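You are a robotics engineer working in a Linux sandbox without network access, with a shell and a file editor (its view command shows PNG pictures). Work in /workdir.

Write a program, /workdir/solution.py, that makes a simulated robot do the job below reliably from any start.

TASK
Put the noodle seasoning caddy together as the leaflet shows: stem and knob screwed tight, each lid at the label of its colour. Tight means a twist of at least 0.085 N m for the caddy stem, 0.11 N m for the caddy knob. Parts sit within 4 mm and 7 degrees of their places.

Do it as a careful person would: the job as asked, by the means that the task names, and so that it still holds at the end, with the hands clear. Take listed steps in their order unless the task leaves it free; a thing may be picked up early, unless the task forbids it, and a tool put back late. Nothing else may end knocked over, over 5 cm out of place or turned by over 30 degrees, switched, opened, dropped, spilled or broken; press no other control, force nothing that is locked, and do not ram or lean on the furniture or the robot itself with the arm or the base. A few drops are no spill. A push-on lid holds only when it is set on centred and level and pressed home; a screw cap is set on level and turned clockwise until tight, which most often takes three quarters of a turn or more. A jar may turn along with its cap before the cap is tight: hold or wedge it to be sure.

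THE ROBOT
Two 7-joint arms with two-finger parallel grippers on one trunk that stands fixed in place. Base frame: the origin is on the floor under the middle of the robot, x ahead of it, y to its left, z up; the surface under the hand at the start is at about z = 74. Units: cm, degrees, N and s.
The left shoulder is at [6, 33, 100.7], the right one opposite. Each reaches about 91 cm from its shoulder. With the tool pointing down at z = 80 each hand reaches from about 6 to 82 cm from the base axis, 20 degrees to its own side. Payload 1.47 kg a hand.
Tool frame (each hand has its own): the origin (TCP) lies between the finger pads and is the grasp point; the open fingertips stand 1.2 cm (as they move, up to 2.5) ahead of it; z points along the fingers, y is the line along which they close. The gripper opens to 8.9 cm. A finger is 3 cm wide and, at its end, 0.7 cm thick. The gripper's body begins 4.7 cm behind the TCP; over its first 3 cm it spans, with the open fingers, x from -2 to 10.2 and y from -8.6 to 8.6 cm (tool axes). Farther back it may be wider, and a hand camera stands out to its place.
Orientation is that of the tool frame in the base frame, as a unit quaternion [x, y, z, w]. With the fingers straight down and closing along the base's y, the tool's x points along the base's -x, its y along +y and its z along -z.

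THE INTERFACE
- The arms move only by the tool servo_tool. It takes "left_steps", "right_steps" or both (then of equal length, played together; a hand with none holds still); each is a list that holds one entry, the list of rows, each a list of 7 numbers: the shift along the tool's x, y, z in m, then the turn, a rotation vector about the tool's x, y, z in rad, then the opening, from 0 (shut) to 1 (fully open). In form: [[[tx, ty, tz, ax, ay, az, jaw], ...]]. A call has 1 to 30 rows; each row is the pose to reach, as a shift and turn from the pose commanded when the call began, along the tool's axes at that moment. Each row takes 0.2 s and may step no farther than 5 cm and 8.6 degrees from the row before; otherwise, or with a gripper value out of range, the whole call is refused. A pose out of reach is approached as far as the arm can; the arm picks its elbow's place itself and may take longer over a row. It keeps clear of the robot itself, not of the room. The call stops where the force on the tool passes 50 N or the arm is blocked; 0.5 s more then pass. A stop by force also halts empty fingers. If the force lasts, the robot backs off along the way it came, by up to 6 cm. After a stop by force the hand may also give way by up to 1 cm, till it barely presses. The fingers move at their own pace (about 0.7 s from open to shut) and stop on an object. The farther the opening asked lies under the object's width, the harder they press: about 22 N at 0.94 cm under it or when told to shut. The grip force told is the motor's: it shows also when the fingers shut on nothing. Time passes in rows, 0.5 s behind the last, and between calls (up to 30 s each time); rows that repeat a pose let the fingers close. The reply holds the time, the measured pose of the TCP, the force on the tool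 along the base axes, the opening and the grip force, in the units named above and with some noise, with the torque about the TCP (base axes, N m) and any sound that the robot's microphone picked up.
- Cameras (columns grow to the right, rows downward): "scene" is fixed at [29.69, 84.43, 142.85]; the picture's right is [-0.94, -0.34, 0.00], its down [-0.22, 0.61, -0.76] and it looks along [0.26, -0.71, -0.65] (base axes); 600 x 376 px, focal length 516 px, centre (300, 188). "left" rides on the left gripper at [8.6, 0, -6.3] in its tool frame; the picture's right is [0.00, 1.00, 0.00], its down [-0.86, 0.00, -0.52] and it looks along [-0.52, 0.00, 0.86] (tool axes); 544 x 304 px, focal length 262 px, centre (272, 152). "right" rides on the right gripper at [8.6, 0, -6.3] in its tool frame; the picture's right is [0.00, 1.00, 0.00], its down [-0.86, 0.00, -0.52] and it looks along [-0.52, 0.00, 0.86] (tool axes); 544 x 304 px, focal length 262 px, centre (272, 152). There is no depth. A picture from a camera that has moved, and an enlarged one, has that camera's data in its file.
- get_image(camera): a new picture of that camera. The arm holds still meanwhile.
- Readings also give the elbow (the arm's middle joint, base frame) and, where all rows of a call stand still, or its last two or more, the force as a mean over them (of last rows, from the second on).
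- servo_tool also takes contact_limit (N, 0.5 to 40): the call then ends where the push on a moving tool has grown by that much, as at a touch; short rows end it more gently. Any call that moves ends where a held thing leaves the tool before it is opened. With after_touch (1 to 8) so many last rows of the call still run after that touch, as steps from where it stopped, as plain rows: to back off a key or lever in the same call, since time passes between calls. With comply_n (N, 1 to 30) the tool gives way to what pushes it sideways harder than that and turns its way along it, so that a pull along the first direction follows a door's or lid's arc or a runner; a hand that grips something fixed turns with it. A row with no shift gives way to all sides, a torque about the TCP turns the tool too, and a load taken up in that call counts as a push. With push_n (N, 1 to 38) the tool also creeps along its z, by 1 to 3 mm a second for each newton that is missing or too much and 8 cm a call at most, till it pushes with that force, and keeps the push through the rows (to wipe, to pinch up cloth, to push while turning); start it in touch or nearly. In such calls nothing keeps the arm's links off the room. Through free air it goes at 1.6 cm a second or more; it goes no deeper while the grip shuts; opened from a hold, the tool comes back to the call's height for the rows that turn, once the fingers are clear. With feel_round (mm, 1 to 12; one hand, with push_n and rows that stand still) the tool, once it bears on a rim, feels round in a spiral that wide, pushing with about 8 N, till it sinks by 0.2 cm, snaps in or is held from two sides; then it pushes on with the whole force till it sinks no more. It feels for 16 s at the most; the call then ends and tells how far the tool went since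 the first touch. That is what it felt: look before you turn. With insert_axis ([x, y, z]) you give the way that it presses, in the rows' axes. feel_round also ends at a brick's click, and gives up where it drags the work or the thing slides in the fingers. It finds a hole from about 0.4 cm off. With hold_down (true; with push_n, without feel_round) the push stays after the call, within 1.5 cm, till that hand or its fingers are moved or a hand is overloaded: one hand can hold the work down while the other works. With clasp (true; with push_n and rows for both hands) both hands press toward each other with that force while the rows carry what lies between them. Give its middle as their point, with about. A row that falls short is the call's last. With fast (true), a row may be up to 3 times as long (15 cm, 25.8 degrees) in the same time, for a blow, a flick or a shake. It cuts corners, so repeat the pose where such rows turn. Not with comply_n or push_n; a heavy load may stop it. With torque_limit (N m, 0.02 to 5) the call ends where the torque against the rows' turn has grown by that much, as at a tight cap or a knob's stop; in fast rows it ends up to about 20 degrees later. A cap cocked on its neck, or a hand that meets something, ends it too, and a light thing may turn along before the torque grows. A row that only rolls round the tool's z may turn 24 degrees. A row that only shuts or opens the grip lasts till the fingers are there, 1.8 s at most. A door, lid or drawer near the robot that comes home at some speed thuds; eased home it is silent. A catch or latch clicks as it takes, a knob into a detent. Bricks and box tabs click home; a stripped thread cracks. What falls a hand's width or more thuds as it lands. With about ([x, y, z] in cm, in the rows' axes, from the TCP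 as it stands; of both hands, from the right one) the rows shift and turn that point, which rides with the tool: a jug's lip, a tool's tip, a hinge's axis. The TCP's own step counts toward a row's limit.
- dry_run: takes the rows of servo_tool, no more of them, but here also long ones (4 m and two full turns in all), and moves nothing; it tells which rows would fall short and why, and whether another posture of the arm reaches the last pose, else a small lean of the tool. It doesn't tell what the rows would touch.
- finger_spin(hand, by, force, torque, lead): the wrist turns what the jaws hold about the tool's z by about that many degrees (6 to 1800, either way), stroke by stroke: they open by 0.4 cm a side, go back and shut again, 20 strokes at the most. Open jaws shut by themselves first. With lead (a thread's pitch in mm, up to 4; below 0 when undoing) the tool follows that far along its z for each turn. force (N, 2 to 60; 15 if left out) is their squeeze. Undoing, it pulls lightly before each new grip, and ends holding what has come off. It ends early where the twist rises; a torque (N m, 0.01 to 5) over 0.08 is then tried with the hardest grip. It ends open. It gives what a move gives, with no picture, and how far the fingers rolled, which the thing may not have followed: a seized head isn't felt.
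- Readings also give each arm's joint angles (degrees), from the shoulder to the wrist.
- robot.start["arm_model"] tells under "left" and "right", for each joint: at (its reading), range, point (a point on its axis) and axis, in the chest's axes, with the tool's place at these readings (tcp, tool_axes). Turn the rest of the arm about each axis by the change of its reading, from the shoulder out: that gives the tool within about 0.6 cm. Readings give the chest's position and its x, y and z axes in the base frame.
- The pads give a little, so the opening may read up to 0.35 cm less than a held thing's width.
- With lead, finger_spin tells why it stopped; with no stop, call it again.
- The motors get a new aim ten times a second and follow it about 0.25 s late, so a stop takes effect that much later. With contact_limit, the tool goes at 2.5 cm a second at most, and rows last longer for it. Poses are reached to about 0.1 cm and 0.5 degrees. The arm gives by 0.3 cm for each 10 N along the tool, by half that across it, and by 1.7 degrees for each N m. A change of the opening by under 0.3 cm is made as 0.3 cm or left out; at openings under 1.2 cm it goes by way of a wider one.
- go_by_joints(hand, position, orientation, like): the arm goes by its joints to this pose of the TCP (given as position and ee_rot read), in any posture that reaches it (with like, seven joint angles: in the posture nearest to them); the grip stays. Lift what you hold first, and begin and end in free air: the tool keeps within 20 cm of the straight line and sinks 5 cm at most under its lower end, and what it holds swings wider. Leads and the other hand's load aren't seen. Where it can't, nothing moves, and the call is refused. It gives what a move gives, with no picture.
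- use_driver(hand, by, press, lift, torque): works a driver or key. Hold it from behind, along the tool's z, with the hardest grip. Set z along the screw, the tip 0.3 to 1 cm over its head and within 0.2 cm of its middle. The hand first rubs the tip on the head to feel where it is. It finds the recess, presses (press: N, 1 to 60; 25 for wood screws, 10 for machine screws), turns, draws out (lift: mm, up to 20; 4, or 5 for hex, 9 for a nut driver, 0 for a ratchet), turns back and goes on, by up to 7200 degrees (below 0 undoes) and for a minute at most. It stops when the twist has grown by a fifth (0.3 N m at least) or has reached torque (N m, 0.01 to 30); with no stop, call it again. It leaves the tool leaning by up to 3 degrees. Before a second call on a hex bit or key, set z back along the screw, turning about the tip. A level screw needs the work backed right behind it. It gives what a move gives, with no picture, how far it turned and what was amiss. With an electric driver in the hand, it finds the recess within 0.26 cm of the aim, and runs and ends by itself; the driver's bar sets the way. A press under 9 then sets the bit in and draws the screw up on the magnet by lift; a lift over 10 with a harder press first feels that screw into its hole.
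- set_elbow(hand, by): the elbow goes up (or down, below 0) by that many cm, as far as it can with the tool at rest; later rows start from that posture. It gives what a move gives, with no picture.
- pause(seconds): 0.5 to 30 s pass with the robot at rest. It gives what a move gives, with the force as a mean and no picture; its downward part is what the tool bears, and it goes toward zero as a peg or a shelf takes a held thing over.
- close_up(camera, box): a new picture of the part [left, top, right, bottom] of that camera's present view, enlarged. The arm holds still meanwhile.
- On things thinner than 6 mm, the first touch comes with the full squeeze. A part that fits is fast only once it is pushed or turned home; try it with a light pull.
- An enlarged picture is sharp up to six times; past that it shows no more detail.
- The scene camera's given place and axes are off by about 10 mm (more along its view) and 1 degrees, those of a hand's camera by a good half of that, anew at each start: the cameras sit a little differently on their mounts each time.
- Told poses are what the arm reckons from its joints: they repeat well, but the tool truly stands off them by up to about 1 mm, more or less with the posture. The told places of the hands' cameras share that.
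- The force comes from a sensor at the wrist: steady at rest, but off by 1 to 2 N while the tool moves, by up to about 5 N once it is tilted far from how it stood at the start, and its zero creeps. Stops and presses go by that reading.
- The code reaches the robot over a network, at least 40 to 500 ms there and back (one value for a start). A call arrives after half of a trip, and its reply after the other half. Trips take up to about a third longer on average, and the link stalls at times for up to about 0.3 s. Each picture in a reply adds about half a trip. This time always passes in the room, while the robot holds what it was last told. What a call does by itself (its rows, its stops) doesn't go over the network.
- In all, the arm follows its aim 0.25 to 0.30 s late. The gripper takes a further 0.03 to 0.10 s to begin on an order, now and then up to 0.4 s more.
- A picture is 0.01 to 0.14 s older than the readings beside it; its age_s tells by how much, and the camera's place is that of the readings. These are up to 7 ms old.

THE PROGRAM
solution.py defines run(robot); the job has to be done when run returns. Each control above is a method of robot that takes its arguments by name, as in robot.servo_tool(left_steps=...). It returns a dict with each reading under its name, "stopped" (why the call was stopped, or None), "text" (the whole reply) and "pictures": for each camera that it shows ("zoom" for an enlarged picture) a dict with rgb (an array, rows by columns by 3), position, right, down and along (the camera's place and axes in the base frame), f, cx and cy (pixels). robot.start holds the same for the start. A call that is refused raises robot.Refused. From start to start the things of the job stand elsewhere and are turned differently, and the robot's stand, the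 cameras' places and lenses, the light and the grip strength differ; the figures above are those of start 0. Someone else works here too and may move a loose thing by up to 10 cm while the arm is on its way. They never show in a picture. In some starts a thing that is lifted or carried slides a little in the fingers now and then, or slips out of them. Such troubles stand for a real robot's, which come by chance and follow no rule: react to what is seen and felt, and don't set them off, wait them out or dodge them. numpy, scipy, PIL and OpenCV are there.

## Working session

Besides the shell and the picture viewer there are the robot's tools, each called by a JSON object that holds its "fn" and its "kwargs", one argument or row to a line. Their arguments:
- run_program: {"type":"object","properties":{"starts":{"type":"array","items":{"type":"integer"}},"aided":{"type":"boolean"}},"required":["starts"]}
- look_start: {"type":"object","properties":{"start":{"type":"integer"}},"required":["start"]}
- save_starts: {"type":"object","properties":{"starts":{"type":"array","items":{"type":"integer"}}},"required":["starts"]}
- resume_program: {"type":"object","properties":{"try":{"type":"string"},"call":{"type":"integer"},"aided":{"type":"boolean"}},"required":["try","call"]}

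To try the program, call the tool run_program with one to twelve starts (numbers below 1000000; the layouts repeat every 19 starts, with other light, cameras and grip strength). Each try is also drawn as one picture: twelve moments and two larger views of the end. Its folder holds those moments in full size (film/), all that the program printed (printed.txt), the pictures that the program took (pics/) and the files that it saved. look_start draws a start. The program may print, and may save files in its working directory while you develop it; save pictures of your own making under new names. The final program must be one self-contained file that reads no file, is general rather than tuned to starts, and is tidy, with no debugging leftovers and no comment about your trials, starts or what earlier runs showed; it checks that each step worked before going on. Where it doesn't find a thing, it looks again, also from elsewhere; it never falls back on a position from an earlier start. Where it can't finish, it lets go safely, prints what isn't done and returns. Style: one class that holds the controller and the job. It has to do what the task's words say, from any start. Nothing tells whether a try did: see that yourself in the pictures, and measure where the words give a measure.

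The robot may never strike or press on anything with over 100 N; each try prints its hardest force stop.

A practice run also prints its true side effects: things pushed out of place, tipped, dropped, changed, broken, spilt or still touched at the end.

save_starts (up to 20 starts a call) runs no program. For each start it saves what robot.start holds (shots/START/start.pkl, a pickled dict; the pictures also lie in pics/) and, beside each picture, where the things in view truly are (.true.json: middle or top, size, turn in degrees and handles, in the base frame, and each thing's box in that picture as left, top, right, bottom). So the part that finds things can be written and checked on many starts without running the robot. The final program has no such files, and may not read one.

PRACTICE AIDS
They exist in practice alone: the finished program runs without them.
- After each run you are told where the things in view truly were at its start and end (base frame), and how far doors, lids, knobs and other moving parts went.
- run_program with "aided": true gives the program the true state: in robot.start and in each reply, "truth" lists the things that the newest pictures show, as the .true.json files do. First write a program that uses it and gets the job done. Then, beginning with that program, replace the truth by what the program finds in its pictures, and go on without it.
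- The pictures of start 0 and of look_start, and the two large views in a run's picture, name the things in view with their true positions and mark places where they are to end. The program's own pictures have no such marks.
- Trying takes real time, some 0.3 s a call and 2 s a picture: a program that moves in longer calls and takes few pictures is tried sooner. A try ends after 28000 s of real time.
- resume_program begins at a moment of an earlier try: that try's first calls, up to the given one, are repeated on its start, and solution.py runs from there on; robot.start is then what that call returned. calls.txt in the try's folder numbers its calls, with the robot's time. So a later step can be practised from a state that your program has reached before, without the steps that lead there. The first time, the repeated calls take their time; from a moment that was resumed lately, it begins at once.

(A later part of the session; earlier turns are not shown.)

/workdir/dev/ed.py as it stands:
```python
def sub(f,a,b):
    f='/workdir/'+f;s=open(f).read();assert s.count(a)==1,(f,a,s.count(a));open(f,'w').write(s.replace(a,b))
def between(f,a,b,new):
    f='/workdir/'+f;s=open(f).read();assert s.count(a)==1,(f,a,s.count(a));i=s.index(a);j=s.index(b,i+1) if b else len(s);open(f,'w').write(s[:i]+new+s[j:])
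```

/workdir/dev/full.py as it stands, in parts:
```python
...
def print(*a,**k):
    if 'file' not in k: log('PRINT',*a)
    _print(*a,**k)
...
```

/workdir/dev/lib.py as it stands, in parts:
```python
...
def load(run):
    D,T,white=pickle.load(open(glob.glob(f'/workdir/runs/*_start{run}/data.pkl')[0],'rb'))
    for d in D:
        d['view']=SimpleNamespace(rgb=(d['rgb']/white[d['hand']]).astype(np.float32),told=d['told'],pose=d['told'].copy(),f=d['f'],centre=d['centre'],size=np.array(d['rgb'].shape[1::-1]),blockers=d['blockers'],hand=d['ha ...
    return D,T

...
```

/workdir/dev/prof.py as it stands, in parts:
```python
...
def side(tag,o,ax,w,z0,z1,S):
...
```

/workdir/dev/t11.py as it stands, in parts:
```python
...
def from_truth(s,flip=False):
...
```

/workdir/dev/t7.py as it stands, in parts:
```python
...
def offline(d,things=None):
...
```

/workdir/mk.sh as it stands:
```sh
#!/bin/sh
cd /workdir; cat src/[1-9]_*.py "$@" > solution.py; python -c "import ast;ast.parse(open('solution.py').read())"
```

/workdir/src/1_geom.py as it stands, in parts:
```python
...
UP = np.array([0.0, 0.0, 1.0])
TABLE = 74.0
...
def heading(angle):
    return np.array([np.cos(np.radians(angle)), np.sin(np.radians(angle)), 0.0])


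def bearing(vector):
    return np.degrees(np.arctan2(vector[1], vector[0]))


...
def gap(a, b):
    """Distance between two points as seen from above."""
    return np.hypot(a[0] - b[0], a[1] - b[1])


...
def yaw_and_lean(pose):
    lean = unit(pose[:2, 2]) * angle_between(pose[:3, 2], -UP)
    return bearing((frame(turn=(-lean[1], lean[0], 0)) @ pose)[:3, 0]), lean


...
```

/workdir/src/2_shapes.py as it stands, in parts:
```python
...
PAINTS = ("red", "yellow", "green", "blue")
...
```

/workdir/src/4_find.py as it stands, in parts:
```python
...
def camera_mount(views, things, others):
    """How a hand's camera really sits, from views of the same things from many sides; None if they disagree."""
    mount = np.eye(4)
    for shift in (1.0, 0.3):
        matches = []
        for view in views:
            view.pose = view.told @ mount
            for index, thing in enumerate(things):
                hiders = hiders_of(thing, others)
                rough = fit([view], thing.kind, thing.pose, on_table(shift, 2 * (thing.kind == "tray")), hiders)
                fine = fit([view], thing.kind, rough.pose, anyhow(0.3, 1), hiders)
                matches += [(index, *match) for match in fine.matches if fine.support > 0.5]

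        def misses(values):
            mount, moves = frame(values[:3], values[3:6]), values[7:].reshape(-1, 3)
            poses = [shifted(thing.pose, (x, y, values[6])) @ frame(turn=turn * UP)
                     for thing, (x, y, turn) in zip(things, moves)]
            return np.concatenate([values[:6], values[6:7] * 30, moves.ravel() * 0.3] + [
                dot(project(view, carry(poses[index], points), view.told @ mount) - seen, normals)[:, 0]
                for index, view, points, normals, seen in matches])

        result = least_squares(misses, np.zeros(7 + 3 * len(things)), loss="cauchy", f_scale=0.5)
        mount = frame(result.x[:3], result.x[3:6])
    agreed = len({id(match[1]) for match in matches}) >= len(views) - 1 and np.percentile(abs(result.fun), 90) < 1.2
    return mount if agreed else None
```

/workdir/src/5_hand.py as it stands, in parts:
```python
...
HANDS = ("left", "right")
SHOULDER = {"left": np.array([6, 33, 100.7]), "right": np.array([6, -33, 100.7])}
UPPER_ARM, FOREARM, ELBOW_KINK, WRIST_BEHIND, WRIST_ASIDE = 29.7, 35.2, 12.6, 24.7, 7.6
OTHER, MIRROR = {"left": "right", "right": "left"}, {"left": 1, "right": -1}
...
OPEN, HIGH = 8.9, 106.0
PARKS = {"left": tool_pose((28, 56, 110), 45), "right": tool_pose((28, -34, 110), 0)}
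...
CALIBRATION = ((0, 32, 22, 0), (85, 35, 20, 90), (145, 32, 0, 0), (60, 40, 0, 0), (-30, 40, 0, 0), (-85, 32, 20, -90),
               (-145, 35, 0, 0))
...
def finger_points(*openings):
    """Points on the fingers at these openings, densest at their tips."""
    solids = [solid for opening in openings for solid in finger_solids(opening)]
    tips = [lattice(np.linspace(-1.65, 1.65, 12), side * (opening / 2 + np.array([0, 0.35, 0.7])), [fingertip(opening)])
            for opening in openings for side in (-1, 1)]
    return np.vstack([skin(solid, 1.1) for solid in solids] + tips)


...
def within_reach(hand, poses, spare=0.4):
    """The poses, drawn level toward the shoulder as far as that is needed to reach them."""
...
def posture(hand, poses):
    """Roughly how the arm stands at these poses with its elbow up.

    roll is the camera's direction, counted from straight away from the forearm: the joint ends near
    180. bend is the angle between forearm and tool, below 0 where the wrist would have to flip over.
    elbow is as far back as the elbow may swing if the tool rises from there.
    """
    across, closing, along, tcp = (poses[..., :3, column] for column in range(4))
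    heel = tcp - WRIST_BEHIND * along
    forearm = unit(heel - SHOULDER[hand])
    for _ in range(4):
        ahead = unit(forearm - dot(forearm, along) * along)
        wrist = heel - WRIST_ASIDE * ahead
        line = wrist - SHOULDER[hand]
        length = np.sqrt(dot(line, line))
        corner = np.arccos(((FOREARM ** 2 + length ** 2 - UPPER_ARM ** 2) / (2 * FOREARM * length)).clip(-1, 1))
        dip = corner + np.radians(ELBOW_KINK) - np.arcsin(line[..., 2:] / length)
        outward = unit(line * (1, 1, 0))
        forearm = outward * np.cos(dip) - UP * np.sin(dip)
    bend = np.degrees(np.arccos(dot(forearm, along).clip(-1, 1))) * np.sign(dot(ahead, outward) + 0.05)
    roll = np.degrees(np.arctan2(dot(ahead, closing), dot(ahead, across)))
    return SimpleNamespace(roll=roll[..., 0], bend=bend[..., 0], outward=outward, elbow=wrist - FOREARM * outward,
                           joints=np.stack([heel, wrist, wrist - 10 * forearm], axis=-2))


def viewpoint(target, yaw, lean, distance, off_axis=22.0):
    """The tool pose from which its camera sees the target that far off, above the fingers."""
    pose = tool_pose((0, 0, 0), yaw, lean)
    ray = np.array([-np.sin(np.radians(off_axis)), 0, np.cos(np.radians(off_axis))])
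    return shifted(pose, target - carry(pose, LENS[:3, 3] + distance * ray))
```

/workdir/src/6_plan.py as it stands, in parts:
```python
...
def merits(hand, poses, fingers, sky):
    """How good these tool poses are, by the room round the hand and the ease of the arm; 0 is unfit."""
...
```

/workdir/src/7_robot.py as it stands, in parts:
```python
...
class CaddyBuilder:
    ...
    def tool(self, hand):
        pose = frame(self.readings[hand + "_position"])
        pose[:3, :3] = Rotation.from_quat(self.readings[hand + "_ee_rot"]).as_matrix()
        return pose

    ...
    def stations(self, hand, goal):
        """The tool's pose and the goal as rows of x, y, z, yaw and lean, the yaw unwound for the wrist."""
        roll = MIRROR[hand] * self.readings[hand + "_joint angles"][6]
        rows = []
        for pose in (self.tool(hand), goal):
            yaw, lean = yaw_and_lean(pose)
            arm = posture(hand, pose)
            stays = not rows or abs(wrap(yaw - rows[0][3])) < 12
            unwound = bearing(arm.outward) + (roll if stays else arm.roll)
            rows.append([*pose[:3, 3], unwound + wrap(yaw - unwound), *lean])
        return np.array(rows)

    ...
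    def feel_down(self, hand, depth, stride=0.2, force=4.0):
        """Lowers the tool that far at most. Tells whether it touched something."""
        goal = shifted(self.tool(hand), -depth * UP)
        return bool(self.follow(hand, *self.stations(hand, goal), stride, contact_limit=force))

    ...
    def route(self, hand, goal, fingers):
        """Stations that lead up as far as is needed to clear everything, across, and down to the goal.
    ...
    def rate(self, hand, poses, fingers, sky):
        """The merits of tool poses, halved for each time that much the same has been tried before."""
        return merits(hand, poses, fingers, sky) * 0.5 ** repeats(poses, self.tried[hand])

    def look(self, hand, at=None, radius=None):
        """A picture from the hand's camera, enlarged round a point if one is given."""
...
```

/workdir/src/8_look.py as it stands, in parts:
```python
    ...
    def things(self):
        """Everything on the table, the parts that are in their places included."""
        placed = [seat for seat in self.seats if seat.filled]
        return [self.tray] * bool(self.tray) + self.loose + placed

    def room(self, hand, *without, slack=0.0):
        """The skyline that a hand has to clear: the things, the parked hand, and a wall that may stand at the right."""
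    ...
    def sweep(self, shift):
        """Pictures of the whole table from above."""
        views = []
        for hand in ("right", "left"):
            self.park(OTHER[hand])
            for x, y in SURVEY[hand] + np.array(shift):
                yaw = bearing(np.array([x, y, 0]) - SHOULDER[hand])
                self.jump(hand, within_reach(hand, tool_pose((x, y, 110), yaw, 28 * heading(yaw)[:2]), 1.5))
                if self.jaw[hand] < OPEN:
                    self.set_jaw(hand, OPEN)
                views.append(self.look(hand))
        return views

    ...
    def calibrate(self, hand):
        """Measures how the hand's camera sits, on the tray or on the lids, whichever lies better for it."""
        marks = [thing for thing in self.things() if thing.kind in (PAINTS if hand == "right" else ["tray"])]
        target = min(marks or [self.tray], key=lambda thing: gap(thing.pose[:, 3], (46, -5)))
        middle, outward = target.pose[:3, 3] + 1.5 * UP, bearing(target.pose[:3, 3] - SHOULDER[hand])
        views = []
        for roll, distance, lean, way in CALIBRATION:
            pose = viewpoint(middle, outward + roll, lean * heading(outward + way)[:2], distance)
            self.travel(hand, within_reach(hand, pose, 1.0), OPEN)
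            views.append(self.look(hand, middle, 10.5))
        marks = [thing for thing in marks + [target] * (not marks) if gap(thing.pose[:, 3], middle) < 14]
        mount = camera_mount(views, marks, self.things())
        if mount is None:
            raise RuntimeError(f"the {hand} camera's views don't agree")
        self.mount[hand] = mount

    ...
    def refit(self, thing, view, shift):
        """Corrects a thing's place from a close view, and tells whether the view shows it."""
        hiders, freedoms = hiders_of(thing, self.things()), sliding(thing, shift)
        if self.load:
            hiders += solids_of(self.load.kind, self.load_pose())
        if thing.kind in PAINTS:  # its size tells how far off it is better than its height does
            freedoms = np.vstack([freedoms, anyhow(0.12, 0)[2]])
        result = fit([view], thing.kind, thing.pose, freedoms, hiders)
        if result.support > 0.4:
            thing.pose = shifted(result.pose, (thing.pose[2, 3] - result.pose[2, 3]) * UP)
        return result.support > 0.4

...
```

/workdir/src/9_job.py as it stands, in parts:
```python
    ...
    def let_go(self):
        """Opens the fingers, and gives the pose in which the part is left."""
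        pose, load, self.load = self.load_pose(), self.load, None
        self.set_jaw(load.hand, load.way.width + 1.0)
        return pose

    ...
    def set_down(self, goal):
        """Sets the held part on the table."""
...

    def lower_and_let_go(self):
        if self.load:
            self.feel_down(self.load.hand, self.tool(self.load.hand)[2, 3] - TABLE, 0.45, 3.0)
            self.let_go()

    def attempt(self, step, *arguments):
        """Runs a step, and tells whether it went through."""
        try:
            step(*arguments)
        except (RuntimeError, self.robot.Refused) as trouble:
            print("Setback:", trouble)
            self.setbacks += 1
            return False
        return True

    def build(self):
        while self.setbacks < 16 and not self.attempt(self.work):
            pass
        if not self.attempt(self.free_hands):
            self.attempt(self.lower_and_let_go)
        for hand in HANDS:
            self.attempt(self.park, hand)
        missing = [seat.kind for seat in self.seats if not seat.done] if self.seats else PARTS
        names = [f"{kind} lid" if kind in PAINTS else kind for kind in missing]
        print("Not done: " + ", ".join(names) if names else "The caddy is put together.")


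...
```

View /workdir/v/a.png

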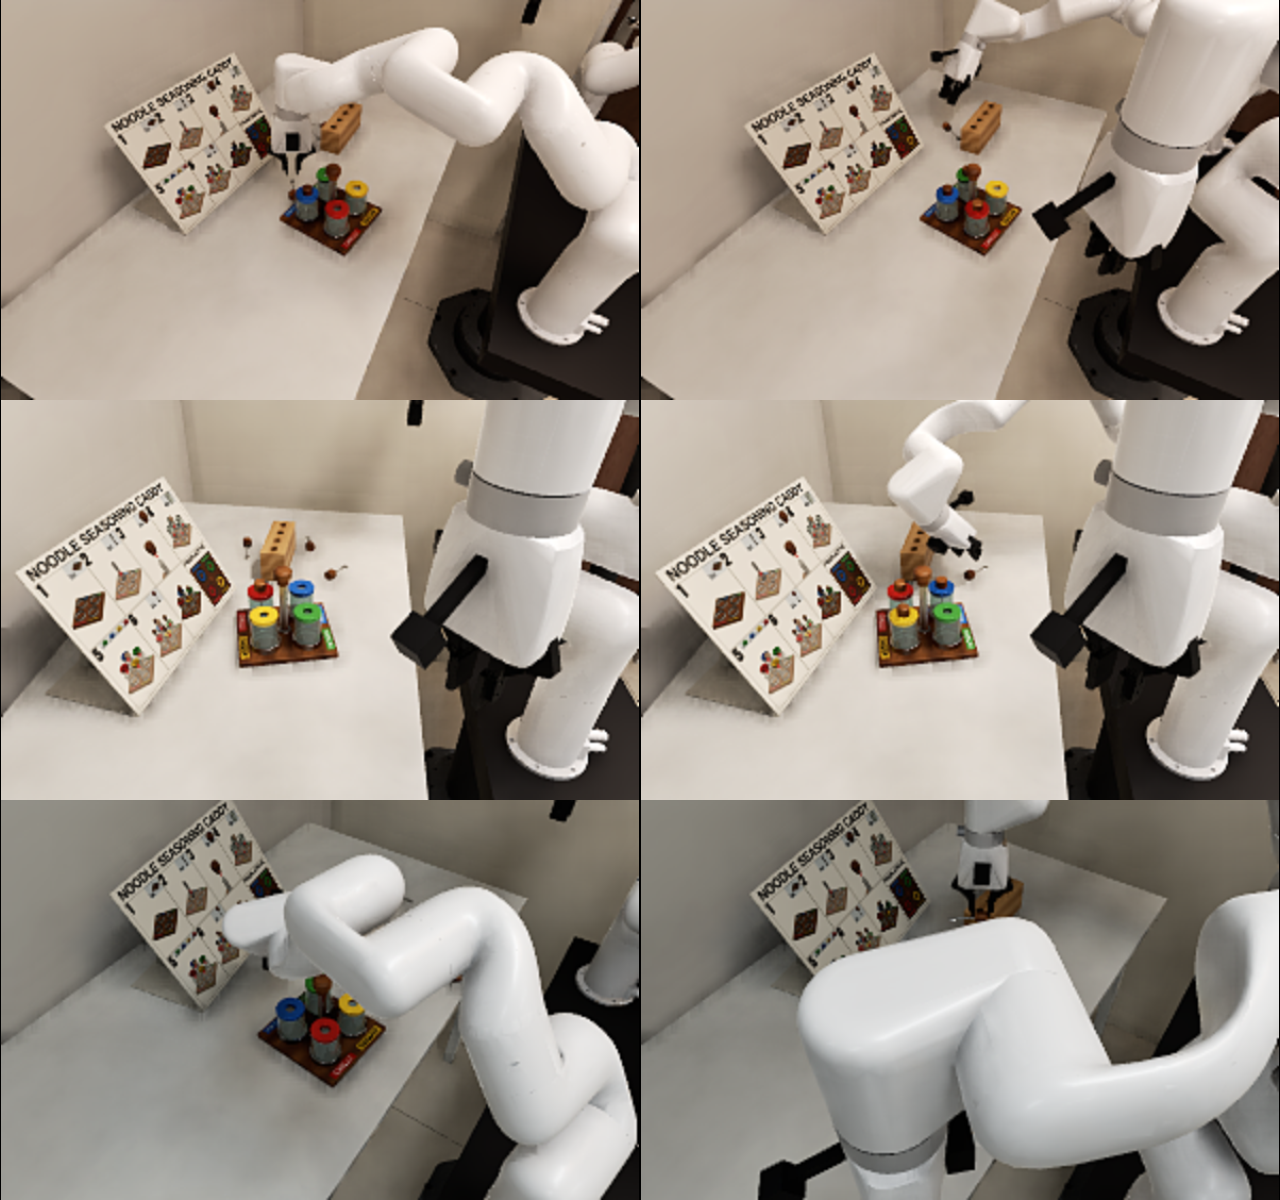

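```bash
cd /workdir && cat dev/t7.py && python - <<'E'
import sys;sys.path.insert(0,'dev')
from ed import *
sub('src/5_hand.py','''    return SimpleNamespace(roll=roll[..., 0], bend=bend[..., 0], outward=outward, elbow=wrist - FOREARM * outward,
                           joints=np.stack([heel, wrist, wrist - 10 * forearm], axis=-2))''','''    bulge = 4 * MIRROR[hand] * np.cross(ahead, along)
    return SimpleNamespace(roll=roll[..., 0], bend=bend[..., 0], outward=outward, elbow=wrist - FOREARM * outward,
                           joints=np.stack([heel, wrist, wrist + bulge, wrist + bulge / 2 - 10 * forearm], axis=-2))''')
sub('src/5_hand.py','''    elbow is as far back as the elbow may swing if the tool rises from there.
''','''    elbow is as far back as the elbow may swing if the tool rises from there. joints are the middles
    of balls that hold the wrist, whose housing bulges to the arm's outer side.
''')
E
```

```text
import sys,time;sys.path.insert(0,'dev')
from lib import *
exec(''.join(open(f).read() for f in sorted(glob.glob('src/[7-9]_*.py'))))
def offline(d,things=None):
    b=CaddyBuilder.__new__(CaddyBuilder);things=things or d['things']
    b.tray=thing_at(*things[0]);b.loose=[thing_at(*t) for t in things[1:]];b.load=None;b.parked=set();b.tried={h:[] for h in HANDS}
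    b.seats=[]
    for k,p,f in d['seats']:
        below=[s for s in b.seats if gap(s.place[:,3],p[:,3])<1]
        b.seats.append(SimpleNamespace(kind=k,place=p,filled=False,done=False,base=below[-1] if below else None))
    b.place_tray(b.tray.pose)
    b.beyond_parts=outside([middle_of(t) for t in b.things()]);b.inspect=lambda t:None
    for t in b.loose:
        if t.kind=='spoon' and t.pose[2,3]<75.54:t.pose[2,3]=75.24
    return b
def simulate(b,verbose=True):
    out=[]
    for _ in range(30):
        seats=b.open_seats()
        if not seats:break
        t=time.time()
        try:p=b.next_plan(seats)
        except RuntimeError as e:out.append('FAIL '+str(e)+str([t.pose[:2,3].round() for t in b.loose if t.kind==seats[0].kind]));break
        g=p.thing.pose@p.side@p.way.pose;y,l=yaw_and_lean(g)
        if verbose:print(p.thing.kind,p.thing.pose[:2,3],p.hand,'SEAT' if p.seat else 'SHIFT',p.goal[:2,3],f'worth {p.worth:.2f} w {p.way.width} open {p.way.opening:.1f} z {g[2,3]:.1f} yaw {y:.0f} lean',l.round(),round(time.time()-t,1))
        out.append(f"{p.thing.kind[:2]}{'' if p.seat else '>'}{'' if p.hand=='left' else 'R'}{dict([(.3,'s'),(2.8,'e')]).get(p.way.width,'')}:{p.worth*100:.0f}")
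        if p.seat:p.seat.filled=p.seat.done=True;b.loose=[o for o in b.loose if o is not p.thing]
        else:p.thing.moved=True;p.thing.pose=p.goal if stance_of(thing_at(p.thing.kind,p.goal)) in STANCES[p.thing.kind] else frame((*p.goal[:2,3],74))
    return out
if __name__=='__main__':
    for s in sys.argv[1:]:print(s,*simulate(offline(load2(f'*_start{s}'))))
```

```bash
cd /workdir && cat > dev/t30.py <<'E'
import sys;sys.path.insert(0,'dev')
from t11 import *
def put(b,h,P):
    b.readings[h+'_position']=P[:3,3];b.readings[h+'_ee_rot']=Rotation.from_matrix(P[:3,:3]).as_quat()
    b.readings[h+'_joint angles']=[0]*6+[MIRROR[h]*float(posture(h,P).roll)]
if __name__=='__main__':
  for s in map(int,sys.argv[1:]):
    b=offline(from_truth(s));b.readings={};b.seats=[]
    for hand in HANDS:
        put(b,hand,PARKS[hand])
        marks = [thing for thing in b.things() if thing.kind in (PAINTS if hand == "right" else ["tray"])]
        target = min(marks or [b.tray], key=lambda thing: gap(thing.pose[:, 3], (46, -5)))
        middle, outward = target.pose[:3, 3] + 1.5 * UP, bearing(target.pose[:3, 3] - SHOULDER[hand])
        out=[]
        for roll, distance, lean, way in CALIBRATION:
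            pose = within_reach(hand,viewpoint(middle, outward + roll, lean * heading(outward + way)[:2], distance),1.0)
            a=posture(hand,pose);m=merits(hand,pose[None],finger_points(OPEN),b.room(hand))[0]
            try:n=len(b.route(hand,pose,finger_points(OPEN)));put(b,hand,pose)
            except RuntimeError:n='X'
            out.append(f"{n}:m{m:.2f},e{a.elbow[1]:.0f},b{a.bend:.0f},r{a.roll:.0f}" if n!=4 or m<.05 else '.')
        print(s,hand,middle[:2].round(),*out,flush=True)
E
python dev/t30.py $(seq 0 18)
```

```text
0 left [53. 24.] . . . . . . .
0 right [45.  5.] 5:m0.93,e-35,b36,r-0 . . . . . .
1 left [57. 26.] . . . . . . .
1 right [45.  5.] 5:m0.93,e-35,b36,r-0 . . . . . .
2 left [43. 19.] . . . . . . .
2 right [ 42. -10.] X:m0.00,e-41,b40,r-0 . . . . . .
3 left [48. 20.] . . . . . . .
3 right [45. -6.] 5:m0.00,e-38,b37,r-0 . . . . . .
4 left [49. 19.] . . . . . . .
4 right [44. -1.] 5:m0.00,e-38,b37,r0 . . . . . .
5 left [36. 27.] 4:m0.00,e38,b63,r-0 . . . . . .
5 right [40. -2.] X:m0.00,e-41,b38,r-0 . . . . . .
6 left [57.  8.] . . . . . . .
6 right [42. -5.] X:m0.00,e-40,b39,r-0 . . . . . .
7 left [48. 10.] . . . . . . .
7 right [49. -5.] . . . . . . .
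8 left [52. 18.] . . . . . . .
8 right [47. -7.] 5:m0.00,e-38,b37,r0 . . . . . .
9 left [53. 17.] . . . . . . .
9 right [50. -2.] . . . . . . .
10 left [45. 25.] . . . . . . .
10 right [42. -3.] X:m0.00,e-40,b38,r0 . . . . . .
11 left [54. 28.] . . . . . . .
11 right [ 47. -10.] 4:m0.00,e-38,b38,r-0 . . . . . .
12 left [57. 26.] . . . . . . .
12 right [46. -4.] 5:m0.00,e-37,b36,r0 . . . . . .
13 left [50. 28.] . . . . . . .
13 right [47.  1.] 5:m0.94,e-35,b36,r-0 . . . . . .
14 left [54. 10.] . . . . . . .
14 right [50. -7.] . . . . . . .
15 left [59. 15.] . . . . . . .
15 right [51. -2.] . . . . . . .
16 left [41. 22.] 4:m0.00,e39,b49,r0 . . . . . .
16 right [43. -4.] X:m0.00,e-39,b38,r0 . . . . . .
17 left [58. 28.] . . . . . . .
17 right [56. -2.] . . . . . . .
18 left [50. 14.] . . . . . . .
18 right [49. -6.] . . . . . . .
```

```bash
cd /workdir && awk -F'[][]' '$2>500 && $2<640' runs/019_start18/log.txt | cut -c1-220; echo; awk -F'[][]' '$2>560 && $2<680' runs/019_start3/log.txt | cut -c1-220; echo;  awk -F'[][]' '$2>1400' runs/019_start17/log.txt | cut -c1-220
```

```text
[516]   call finger_spin the twist at the wrist rose to the torque asked for []
[516]   spin 63.0 [50.6  14.2  90.67]
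[527]   twist 0.17 [50.61 14.19 90.68]
[530] PLAN pot stan [51.15 46.4 ] left SEAT [54.65  9.57] worth 0.79 w 5.4 open 7.6 z 80.1 yaw 20 lean [-24.  -9.] call 151
[537]   refit pot [41] True 0.79 [51.36 46.51 74.  ] err [0.16 0.11 0.  ]
[548] PRINT Setback: the fingers missed the pot
[582]   tray [42, 49] True 0.64 (array([50.59, 14.17]), np.float64(85.5), array([-0.01,  0.07,  0.  ]))
[582]   seats DD------------
[582] recognise [42, 49] missing [] tray(51,14) leaflet(79,3) block(64,-21) red(48,-19) yellow(39,-2) green(49,-6) blue(38,-24) pot(70,37) pot(59,35) pot(47,31) pot(46,44) spoon(35,-15) spoon(63,-35) spoon(67,3) spoon(69
[606] PRINT feels_open True
[606]   inspect pot 51 standing [45.64 43.59 74.  ] axis [0. 0. 1.] 0.86 err [-0.06 -0.01  0.  ]
[606] PLAN pot stan [45.64 43.59] left SEAT [54.56  9.51] worth 0.79 w 5.4 open 7.6 z 80.1 yaw 10 lean [-26.  -5.] call 193
[613]   refit pot [53] True 0.74 [45.83 43.65 74.  ] err [0.13 0.05 0.  ]
[638]   load 54 0.77 d [-0.15 -0.04  0.14] tilt 0.0 w 5.31 err [0.08 0.   0.02]
[638]   tray [55] True 0.70 (array([50.57, 14.23]), np.float64(85.9), array([-0.03,  0.13,  0.  ]))

[565]   call finger_spin the twist at the wrist rose to the torque asked for []
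[565]   spin 86.0 [47.99 20.31 90.65]
[580]   twist 0.26 [48.   20.31 90.66]
[583] PLAN pot stan [30.48 20.23] left SEAT [52.37 16.05] worth 0.79 w 5.4 open 7.6 z 80.1 yaw -30 lean [-23.  13.] call 181
[587]   refit pot [46] True 0.73 [30.82 20.09 74.  ] err [ 0.12 -0.01  0.  ]
[595] PRINT Setback: the fingers missed the pot
[623]   tray [47, 54] True 0.78 (array([48.  , 20.33]), np.float64(87.8), array([0.  , 0.03, 0.  ]))
[623]   seats DD------------
[623] recognise [47, 54] missing [] tray(48,20) leaflet(69,11) block(57,-19) red(45,-6) yellow(38,6) green(52,6) blue(34,-7) pot(53,44) pot(41,44) pot(34,16) pot(33,59) spoon(60,9) spoon(45,-14) spoon(65,-9) spoon(33,39)
[646] PRINT feels_open True
[646]   inspect pot 56 standing [34.02 15.71 74.  ] axis [0. 0. 1.] 0.69 err [0.02 0.01 0.  ]
[646] PLAN pot stan [34.02 15.71] left SEAT [52.16 15.84] worth 0.79 w 5.4 open 7.6 z 80.1 yaw -30 lean [-23.  13.] call 221
[653]   refit pot [58] True 0.67 [34.18 15.65 74.  ] err [ 0.18 -0.05  0.  ]
[671]   load 59 0.81 d [-0.23 -0.03  0.18] tilt 0.0 w 5.4 err [-0.05  0.01 -0.03]
[671]   tray [60] True 0.76 (array([47.92, 20.37]), np.float64(88.2), array([-0.08,  0.07,  0.  ]))
[678]   down True [52.11 15.86 75.52] [0.0, 0.1, 0.4]

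[1401]   load 130 0.90 d [0.18 0.04 0.07] tilt 0.2 w 2.43 err [ 0.09 -0.06 -0.08]
[1404]   load 131 0.85 d [-0.08 -0.05  0.01] tilt 0.5 w 2.43 err [ 0.04 -0.12 -0.04]
[1404]   refit green [132] True 0.80 [61.57 22.43 81.7 ] err [ 0.07 -0.17  0.  ]
[1414]   down False [61.6  22.46 84.06] [0.1, 0.9, -0.3]
[1425]   home -0.15 [-0.1, 1.0, 0.2]
[1428] PLAN spoon lyin [76.66 -7.29] right SHIFT [60.  6.] worth 0.25 w 2.5 open 4.3 z 77.4 yaw -1 lean [ 2. 16.] call 577
[1443]   refit spoon [134] True 0.83 [76.69 -7.25 75.24] err [ 0.11 -0.07 -0.  ]
[1464]   load 135 0.93 d [ 0.14  0.12 -0.12] tilt 3.6 w 2.49 err [ 0.16 -0.07  0.28]
[1470]   down True [60.03  6.03 75.25] [-0.3, 0.0, 2.4]
[1483]   inspect spoon 137 lying [59.86  6.15 75.24] axis [-0.87 -0.47  0.14] 0.87 err [ 0.1  -0.09 -0.  ]
[1483] PLAN spoon lyin [59.86  6.15] left SEAT [54.29 32.46] worth 0.91 w 2.5 open 4.3 z 77.5 yaw 26 lean [32. 25.] call 606
[1500]   refit spoon [139] True 0.88 [59.76  6.17 75.24] err [-0.02 -0.06 -0.  ]
[1526]   load 140 0.92 d [ 0.13 -0.02  0.06] tilt 1.4 w 2.49 err [ 0.06  0.06 -0.01]
[1528]   load 141 0.89 d [-0.07  0.07  0.08] tilt 0.3 w 2.49 err [-0.03  0.08 -0.02]
[1528]   refit red [142] True 0.98 [54.39 32.42 81.7 ] err [-0.01  0.02  0.  ]
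[1540]   down False [54.39 32.41 84.16] [-0.2, 0.7, -0.9]
[1552]   home -0.13 [-0.6, 0.7, -0.4]
[1554] PLAN spoon lyin [80.55 -3.74] right SHIFT [60.  3.] worth 0.17 w 2.8 open 4.6 z 77.7 yaw 53 lean [14. 31.] call 640
[1570]   refit spoon [144] True 0.90 [80.59 -3.83 75.24] err [ 0.1 -0.2 -0. ]
[1581] PRINT Setback: the fingers missed the spoon
[1612]   tray [145, 152] True 0.75 (array([57.78, 27.44]), np.float64(80.6), array([-0.02, -0.16,  0.  ]))
[1612]   seats DDDDDDDDDDD-DD
[1612] recognise [145, 152] missing [] tray(58,27) leaflet(85,28) block(70,-6) spoon(81,-3)
[1626]   inspect spoon 154 lying [80.89 -2.83 75.25] axis [ 0.79 -0.62 -0.  ] 0.81 err [-0.03 -0.02  0.05]
[1626] PLAN spoon lyin [80.89 -2.83] right SHIFT [60.  3.] worth 0.13 w 2.8 open 4.6 z 77.6 yaw 53 lean [15. 30.] call 680
[1646]   refit spoon [156] True 0.95 [81.01 -2.99 75.25] err [ 0.07 -0.19  0.05]
[1670]   load 157 0.89 d [-0.2   0.01  0.04] tilt 0.9 w 2.83 err [-0.1  -0.   -0.07]
[1675]   down True [60.02  2.99 75.14] [-0.1, -0.3, 2.8]
[1691]   inspect spoon 159 lying [60.27  2.74 75.27] axis [-0.48 -0.88 -0.01] 0.90 err [ 0.14 -0.11  0.09]
[1691] PLAN spoon lyin [60.27  2.74] left SEAT [52.8  23.88] worth 0.86 w 2.5 open 4.3 z 77.2 yaw 59 lean [17. 46.] call 708
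[1708]   refit spoon [161] True 0.94 [60.17  2.71 75.27] err [ 0.05 -0.14  0.09]
[1727]   load 162 0.85 d [ 0.12 -0.    0.13] tilt 0.6 w 2.49 err [ 0.05 -0.07 -0.11]
[1729]   load 163 0.84 d [ 0.05  0.05 -0.04] tilt 0.0 w 2.49 err [ 0.09 -0.14 -0.04]
[1729]   refit yellow [164] True 0.90 [53.02 23.93 81.7 ] err [ 0.02 -0.07  0.  ]
[1740]   down False [52.91 23.92 84.1 ] [-0.2, 0.7, -0.1]
[1751]   home -0.14 [0.0, 0.7, 0.4]
[1788]   tray [165, 172] True 0.75 (array([57.77, 27.46]), np.float64(80.7), array([-0.03, -0.14,  0.  ]))
[1788]   seats DDDDDDDDDDDDDD
[1788] recognise [165, 172] missing [] tray(58,27) leaflet(85,28) block(70,-6)
[1793] PRINT The caddy is put together.
[1793] min right elbow y -37.21 pictures 173
```

```bash
cd /workdir && python - <<'E'
import sys;sys.path.insert(0,'dev')
from ed import *
between('src/8_look.py','''        views = []
        for roll, distance, lean, way in CALIBRATION:''','''        marks = [thing for thing in marks + [target]''','''        views, sky, yields = [], self.room(hand), np.arange(0, 30, 4)
        for roll, distance, lean, way in CALIBRATION:
            leans = lean * heading(outward + way)[:2] - np.outer(yields, heading(outward)[:2])
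            poses = within_reach(hand, np.array([viewpoint(middle, outward + roll, lean, distance) for lean in leans]), 1.0)
            worth = self.rate(hand, poses, finger_points(OPEN), sky) * 0.96 ** yields
            if worth.any():
                self.travel(hand, poses[worth.argmax()], OPEN)
                views.append(self.look(hand, middle, 10.5))
''')
sub('src/4_find.py','agreed = len({id(match[1]) for match in matches}) >= len(views) - 1 and','agreed = len({id(match[1]) for match in matches}) >= max(len(views) - 1, 5) and')
sub('src/9_job.py','''        if self.load:
            self.set_down(self.load.origin)
        for hand in HANDS:''','''        if self.load and not self.attempt(self.set_down, self.load.origin) and self.load:
            self.feel_down(self.load.hand, self.tool(self.load.hand)[2, 3] - TABLE, 0.45, 3.0)
            self.let_go()
        for hand in HANDS:''')
between('src/9_job.py','    def lower_and_let_go(self):','    def attempt(','')
sub('src/9_job.py','''        if not self.attempt(self.free_hands):
            self.attempt(self.lower_and_let_go)
''','''        self.attempt(self.free_hands)
''')
E
cat > dev/t31.py <<'E'
import sys;sys.path.insert(0,'dev')
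from t30 import *
camera_mount=lambda *a:np.eye(4)
import t7;t7.camera_mount=camera_mount
for s in map(int,sys.argv[1:]):
    b=offline(from_truth(s));b.readings={};b.seats=[];b.mount={}
    for hand in HANDS:
        put(b,hand,PARKS[hand]);out=[]
        def travel(h,pose,o):
            try:n=len(b.route(h,pose,finger_points(OPEN)));put(b,h,pose)
            except RuntimeError:n='X'
            out.append(f"{n}:{np.linalg.norm(yaw_and_lean(pose)[1]):.0f}")
        b.travel=travel;b.look=lambda *a:None
        b.calibrate(hand);print(s,hand,*out,end='   ')
    print(flush=True)
E
python dev/t31.py $(seq 0 18)
```

```text
0 left 4:22 4:20 4:0 4:0 4:0 4:20 4:0   0 right 5:22 4:20 4:0 4:0 4:0 4:20 4:0   
1 left 4:22 4:20 4:0 4:0 4:0 4:20 4:0   1 right 5:22 4:20 4:0 4:0 4:0 4:20 4:0   
2 left 4:22 4:20 4:0 4:0 4:0 4:20 4:0   2 right 4:10 4:20 4:0 4:0 4:0 4:20 4:0   
3 left 4:22 4:20 4:0 4:0 4:0 4:20 4:0   3 right 5:18 4:20 4:0 4:0 4:0 4:20 4:0   
4 left 4:22 4:20 4:0 4:0 4:0 4:20 4:0   4 right 5:18 4:20 4:0 4:0 4:0 4:20 4:0   
5 left 4:10 4:20 4:0 4:0 4:0 4:20 4:0   5 right 5:14 4:20 4:0 4:0 4:0 4:20 4:0   
6 left 4:22 4:20 4:0 4:0 4:0 4:20 4:0   6 right 5:14 4:20 4:0 4:0 4:0 4:20 4:0   
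7 left 4:22 4:20 4:0 4:0 4:0 4:20 4:0   7 right 4:22 4:20 4:0 4:0 4:0 4:20 4:0   
8 left 4:22 4:20 4:0 4:0 4:0 4:20 4:0   8 right 4:18 4:20 4:0 4:0 4:0 4:20 4:0   
9 left 4:22 4:20 4:0 4:0 4:0 4:20 4:0   9 right 4:22 4:20 4:0 4:0 4:0 4:20 4:0   
10 left 4:22 4:20 4:0 4:0 4:0 4:20 4:0   10 right 5:14 4:20 4:0 4:0 4:0 4:20 4:0   
11 left 4:22 4:20 4:0 4:0 4:0 4:20 4:0   11 right 4:18 4:20 4:0 4:0 4:0 4:20 4:0   
12 left 4:22 4:20 4:0 4:0 4:0 4:20 4:0   12 right 4:18 4:20 4:0 4:0 4:0 4:20 4:0   
13 left 4:22 4:20 4:0 4:0 4:0 4:20 4:0   13 right 5:22 4:20 4:0 4:0 4:0 4:20 4:0   
14 left 4:22 4:20 4:0 4:0 4:0 4:20 4:0   14 right 4:22 4:20 4:0 4:0 4:0 4:20 4:0   
15 left 4:22 4:20 4:0 4:0 4:0 4:20 4:0   15 right 4:22 4:20 4:0 4:0 4:0 4:20 4:0   
16 left 4:18 4:20 4:0 4:0 4:0 4:20 4:0   16 right 5:14 4:20 4:0 4:0 4:0 4:20 4:0   
17 left 4:22 4:20 4:0 4:0 4:0 4:20 4:0   17 right 4:22 4:20 4:0 4:0 4:0 4:20 4:0   
18 left 4:22 4:20 4:0 4:0 4:0 4:20 4:0   18 right 4:22 4:20 4:0 4:0 4:0 4:20 4:0   
```

```bash
cd /workdir && (timeout 560 python dev/t11.py 0 1 2 3 4 5 6 7 8 9 > /tmp/a.txt 2>&1 & timeout 560 python dev/t11.py 10 11 12 13 14 15 16 17 18 > /tmp/b.txt 2>&1; wait); cat /tmp/a.txt /tmp/b.txt
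```

```text
0 16 st:100 kn:100 po:79 po:79 po:78 po:53 re:99 bl:99 ye:93 gr:82 spR:81 sp>:86 sp:95 sp>:78 sp:89 sp>Re:37 sp:94 17
1 16 st:100 kn:100 po:79 po:79 po:72 po:62 grR:93 bl:93 ye:92 re:88 sp>R:74 sp:89 sp>e:32 sp:92 sp>R:31 sp:90 sp>Re:40 sp:88 24
2 16 st:100 kn:93 po:79 po:79 po:78 po:53 bl:93 reR:93 ye:91 gr:91 spR:97 sp>R:66 sp:88 sp>:63 sp:88 sp>e:41 sp:85 19
3 16 sp>e:25 st:100 kn:94 po:79 po:79 po:79 po:54 gr:95 bl:93 reR:93 ye:92 sp:76 sp:73 sp:73 sp>R:81 sp:87 20
4 16 stR:100 kn:100 po:79 po:79 po:78 po:54 bl:100 gr:99 ye:93 re:83 sp:89 sp:56 sp:77 sp>s:64 sp:94 5
5 16 st:100 kn:92 po:79 po:79 po:79 po:36 bl:97 grR:92 ye:87 re:74 sp:95 sp:66 sp>:82 sp:87 sp>R:58 sp:92 15
6 17 stR:95 kn:100 poR:78 po:79 po:78 po:58 bl:100 gr:99 reR:97 ye:95 spR:92 sp>Re:60 sp:94 sp>Re:46 sp:95 sp>R:14 sp:95 15
7 16 sp>:36 stR:100 kn:100 po:79 po:79 po:79 po:52 gr:99 reR:93 ye:93 blR:87 sp:77 spR:48 sp>:76 sp:92 sp>s:55 sp:89 15
8 16 sp>s:5 st:100 kn:100 po:79 po:79 po:73 po:59 gr:96 ye:88 bl:85 re:85 sp:77 sp>:74 sp:88 sp>:66 sp:88 sp>Re:51 sp:88 17
9 16 st:100 kn:96 po:79 po:79 po:73 po:60 gr:100 bl:91 reR:89 yeR:80 sp:96 sp:72 sp>:76 sp:92 sp>Rs:44 sp:92 8
10 16 st:100 kn:93 po:79 po:79 po:76 po:57 bl:99 ye:93 grR:92 re:81 sp:82 sp:79 sp>Re:53 sp:85 sp>Re:19 sp:86 19
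11 16 st:100 kn:100 po:79 po:79 po:68 po:65 gr:100 bl:99 ye:85 re:59 sp:93 sp>s:63 sp:91 spR:92 sp>:53 sp:97 9
12 16 st>:93 st:100 kn:100 po:79 po:79 po:71 po:63 bl:98 grR:94 ye:93 re:88 sp:91 sp>:90 sp:95 spR:90 sp>e:46 sp:96 14
13 16 st:100 kn:100 po:79 po:79 po:69 po:63 bl:99 re:94 gr:93 ye:80 spR:66 sp:64 sp:30 sp>:67 sp:93 7
14 16 st:100 kn:100 poR:79 po:79 po:79 po:47 gr:99 re:99 ye:93 blR:86 sp:76 sp>Re:46 sp:92 sp>Rs:45 sp:93 sp>R:62 sp:92 20
15 16 sp>:26 st>R:81 st:100 kn:100 po:79 po:79 po:69 po:69 bl:100 re:94 ye:93 gr:90 sp:82 sp:88 spR:85 sp>R:69 sp:94 16
16 16 stR:100 kn:95 po:79 po:79 po:77 po:57 bl:98 re:94 ye:93 gr:82 spR:66 sp>:76 sp:86 sp>Re:52 sp:89 sp>Re:39 sp:85 30
17 15 st:100 kn:100 po:79 po:78 po:70 po:64 bl:100 re:93 ye:93 gr:92 sp:58 sp>s:60 sp:98 sp>R:14 sp:90 6
18 16 stR:100 kn:99 po:79 po:79 po:78 po:54 gr:99 ye:93 reR:93 blR:86 sp:54 sp>:86 sp:94 sp>Re:54 sp:95 14
```

```bash
cd /workdir && ./mk.sh dev/shim.py dev/full.py
```

```text
(no output)
```

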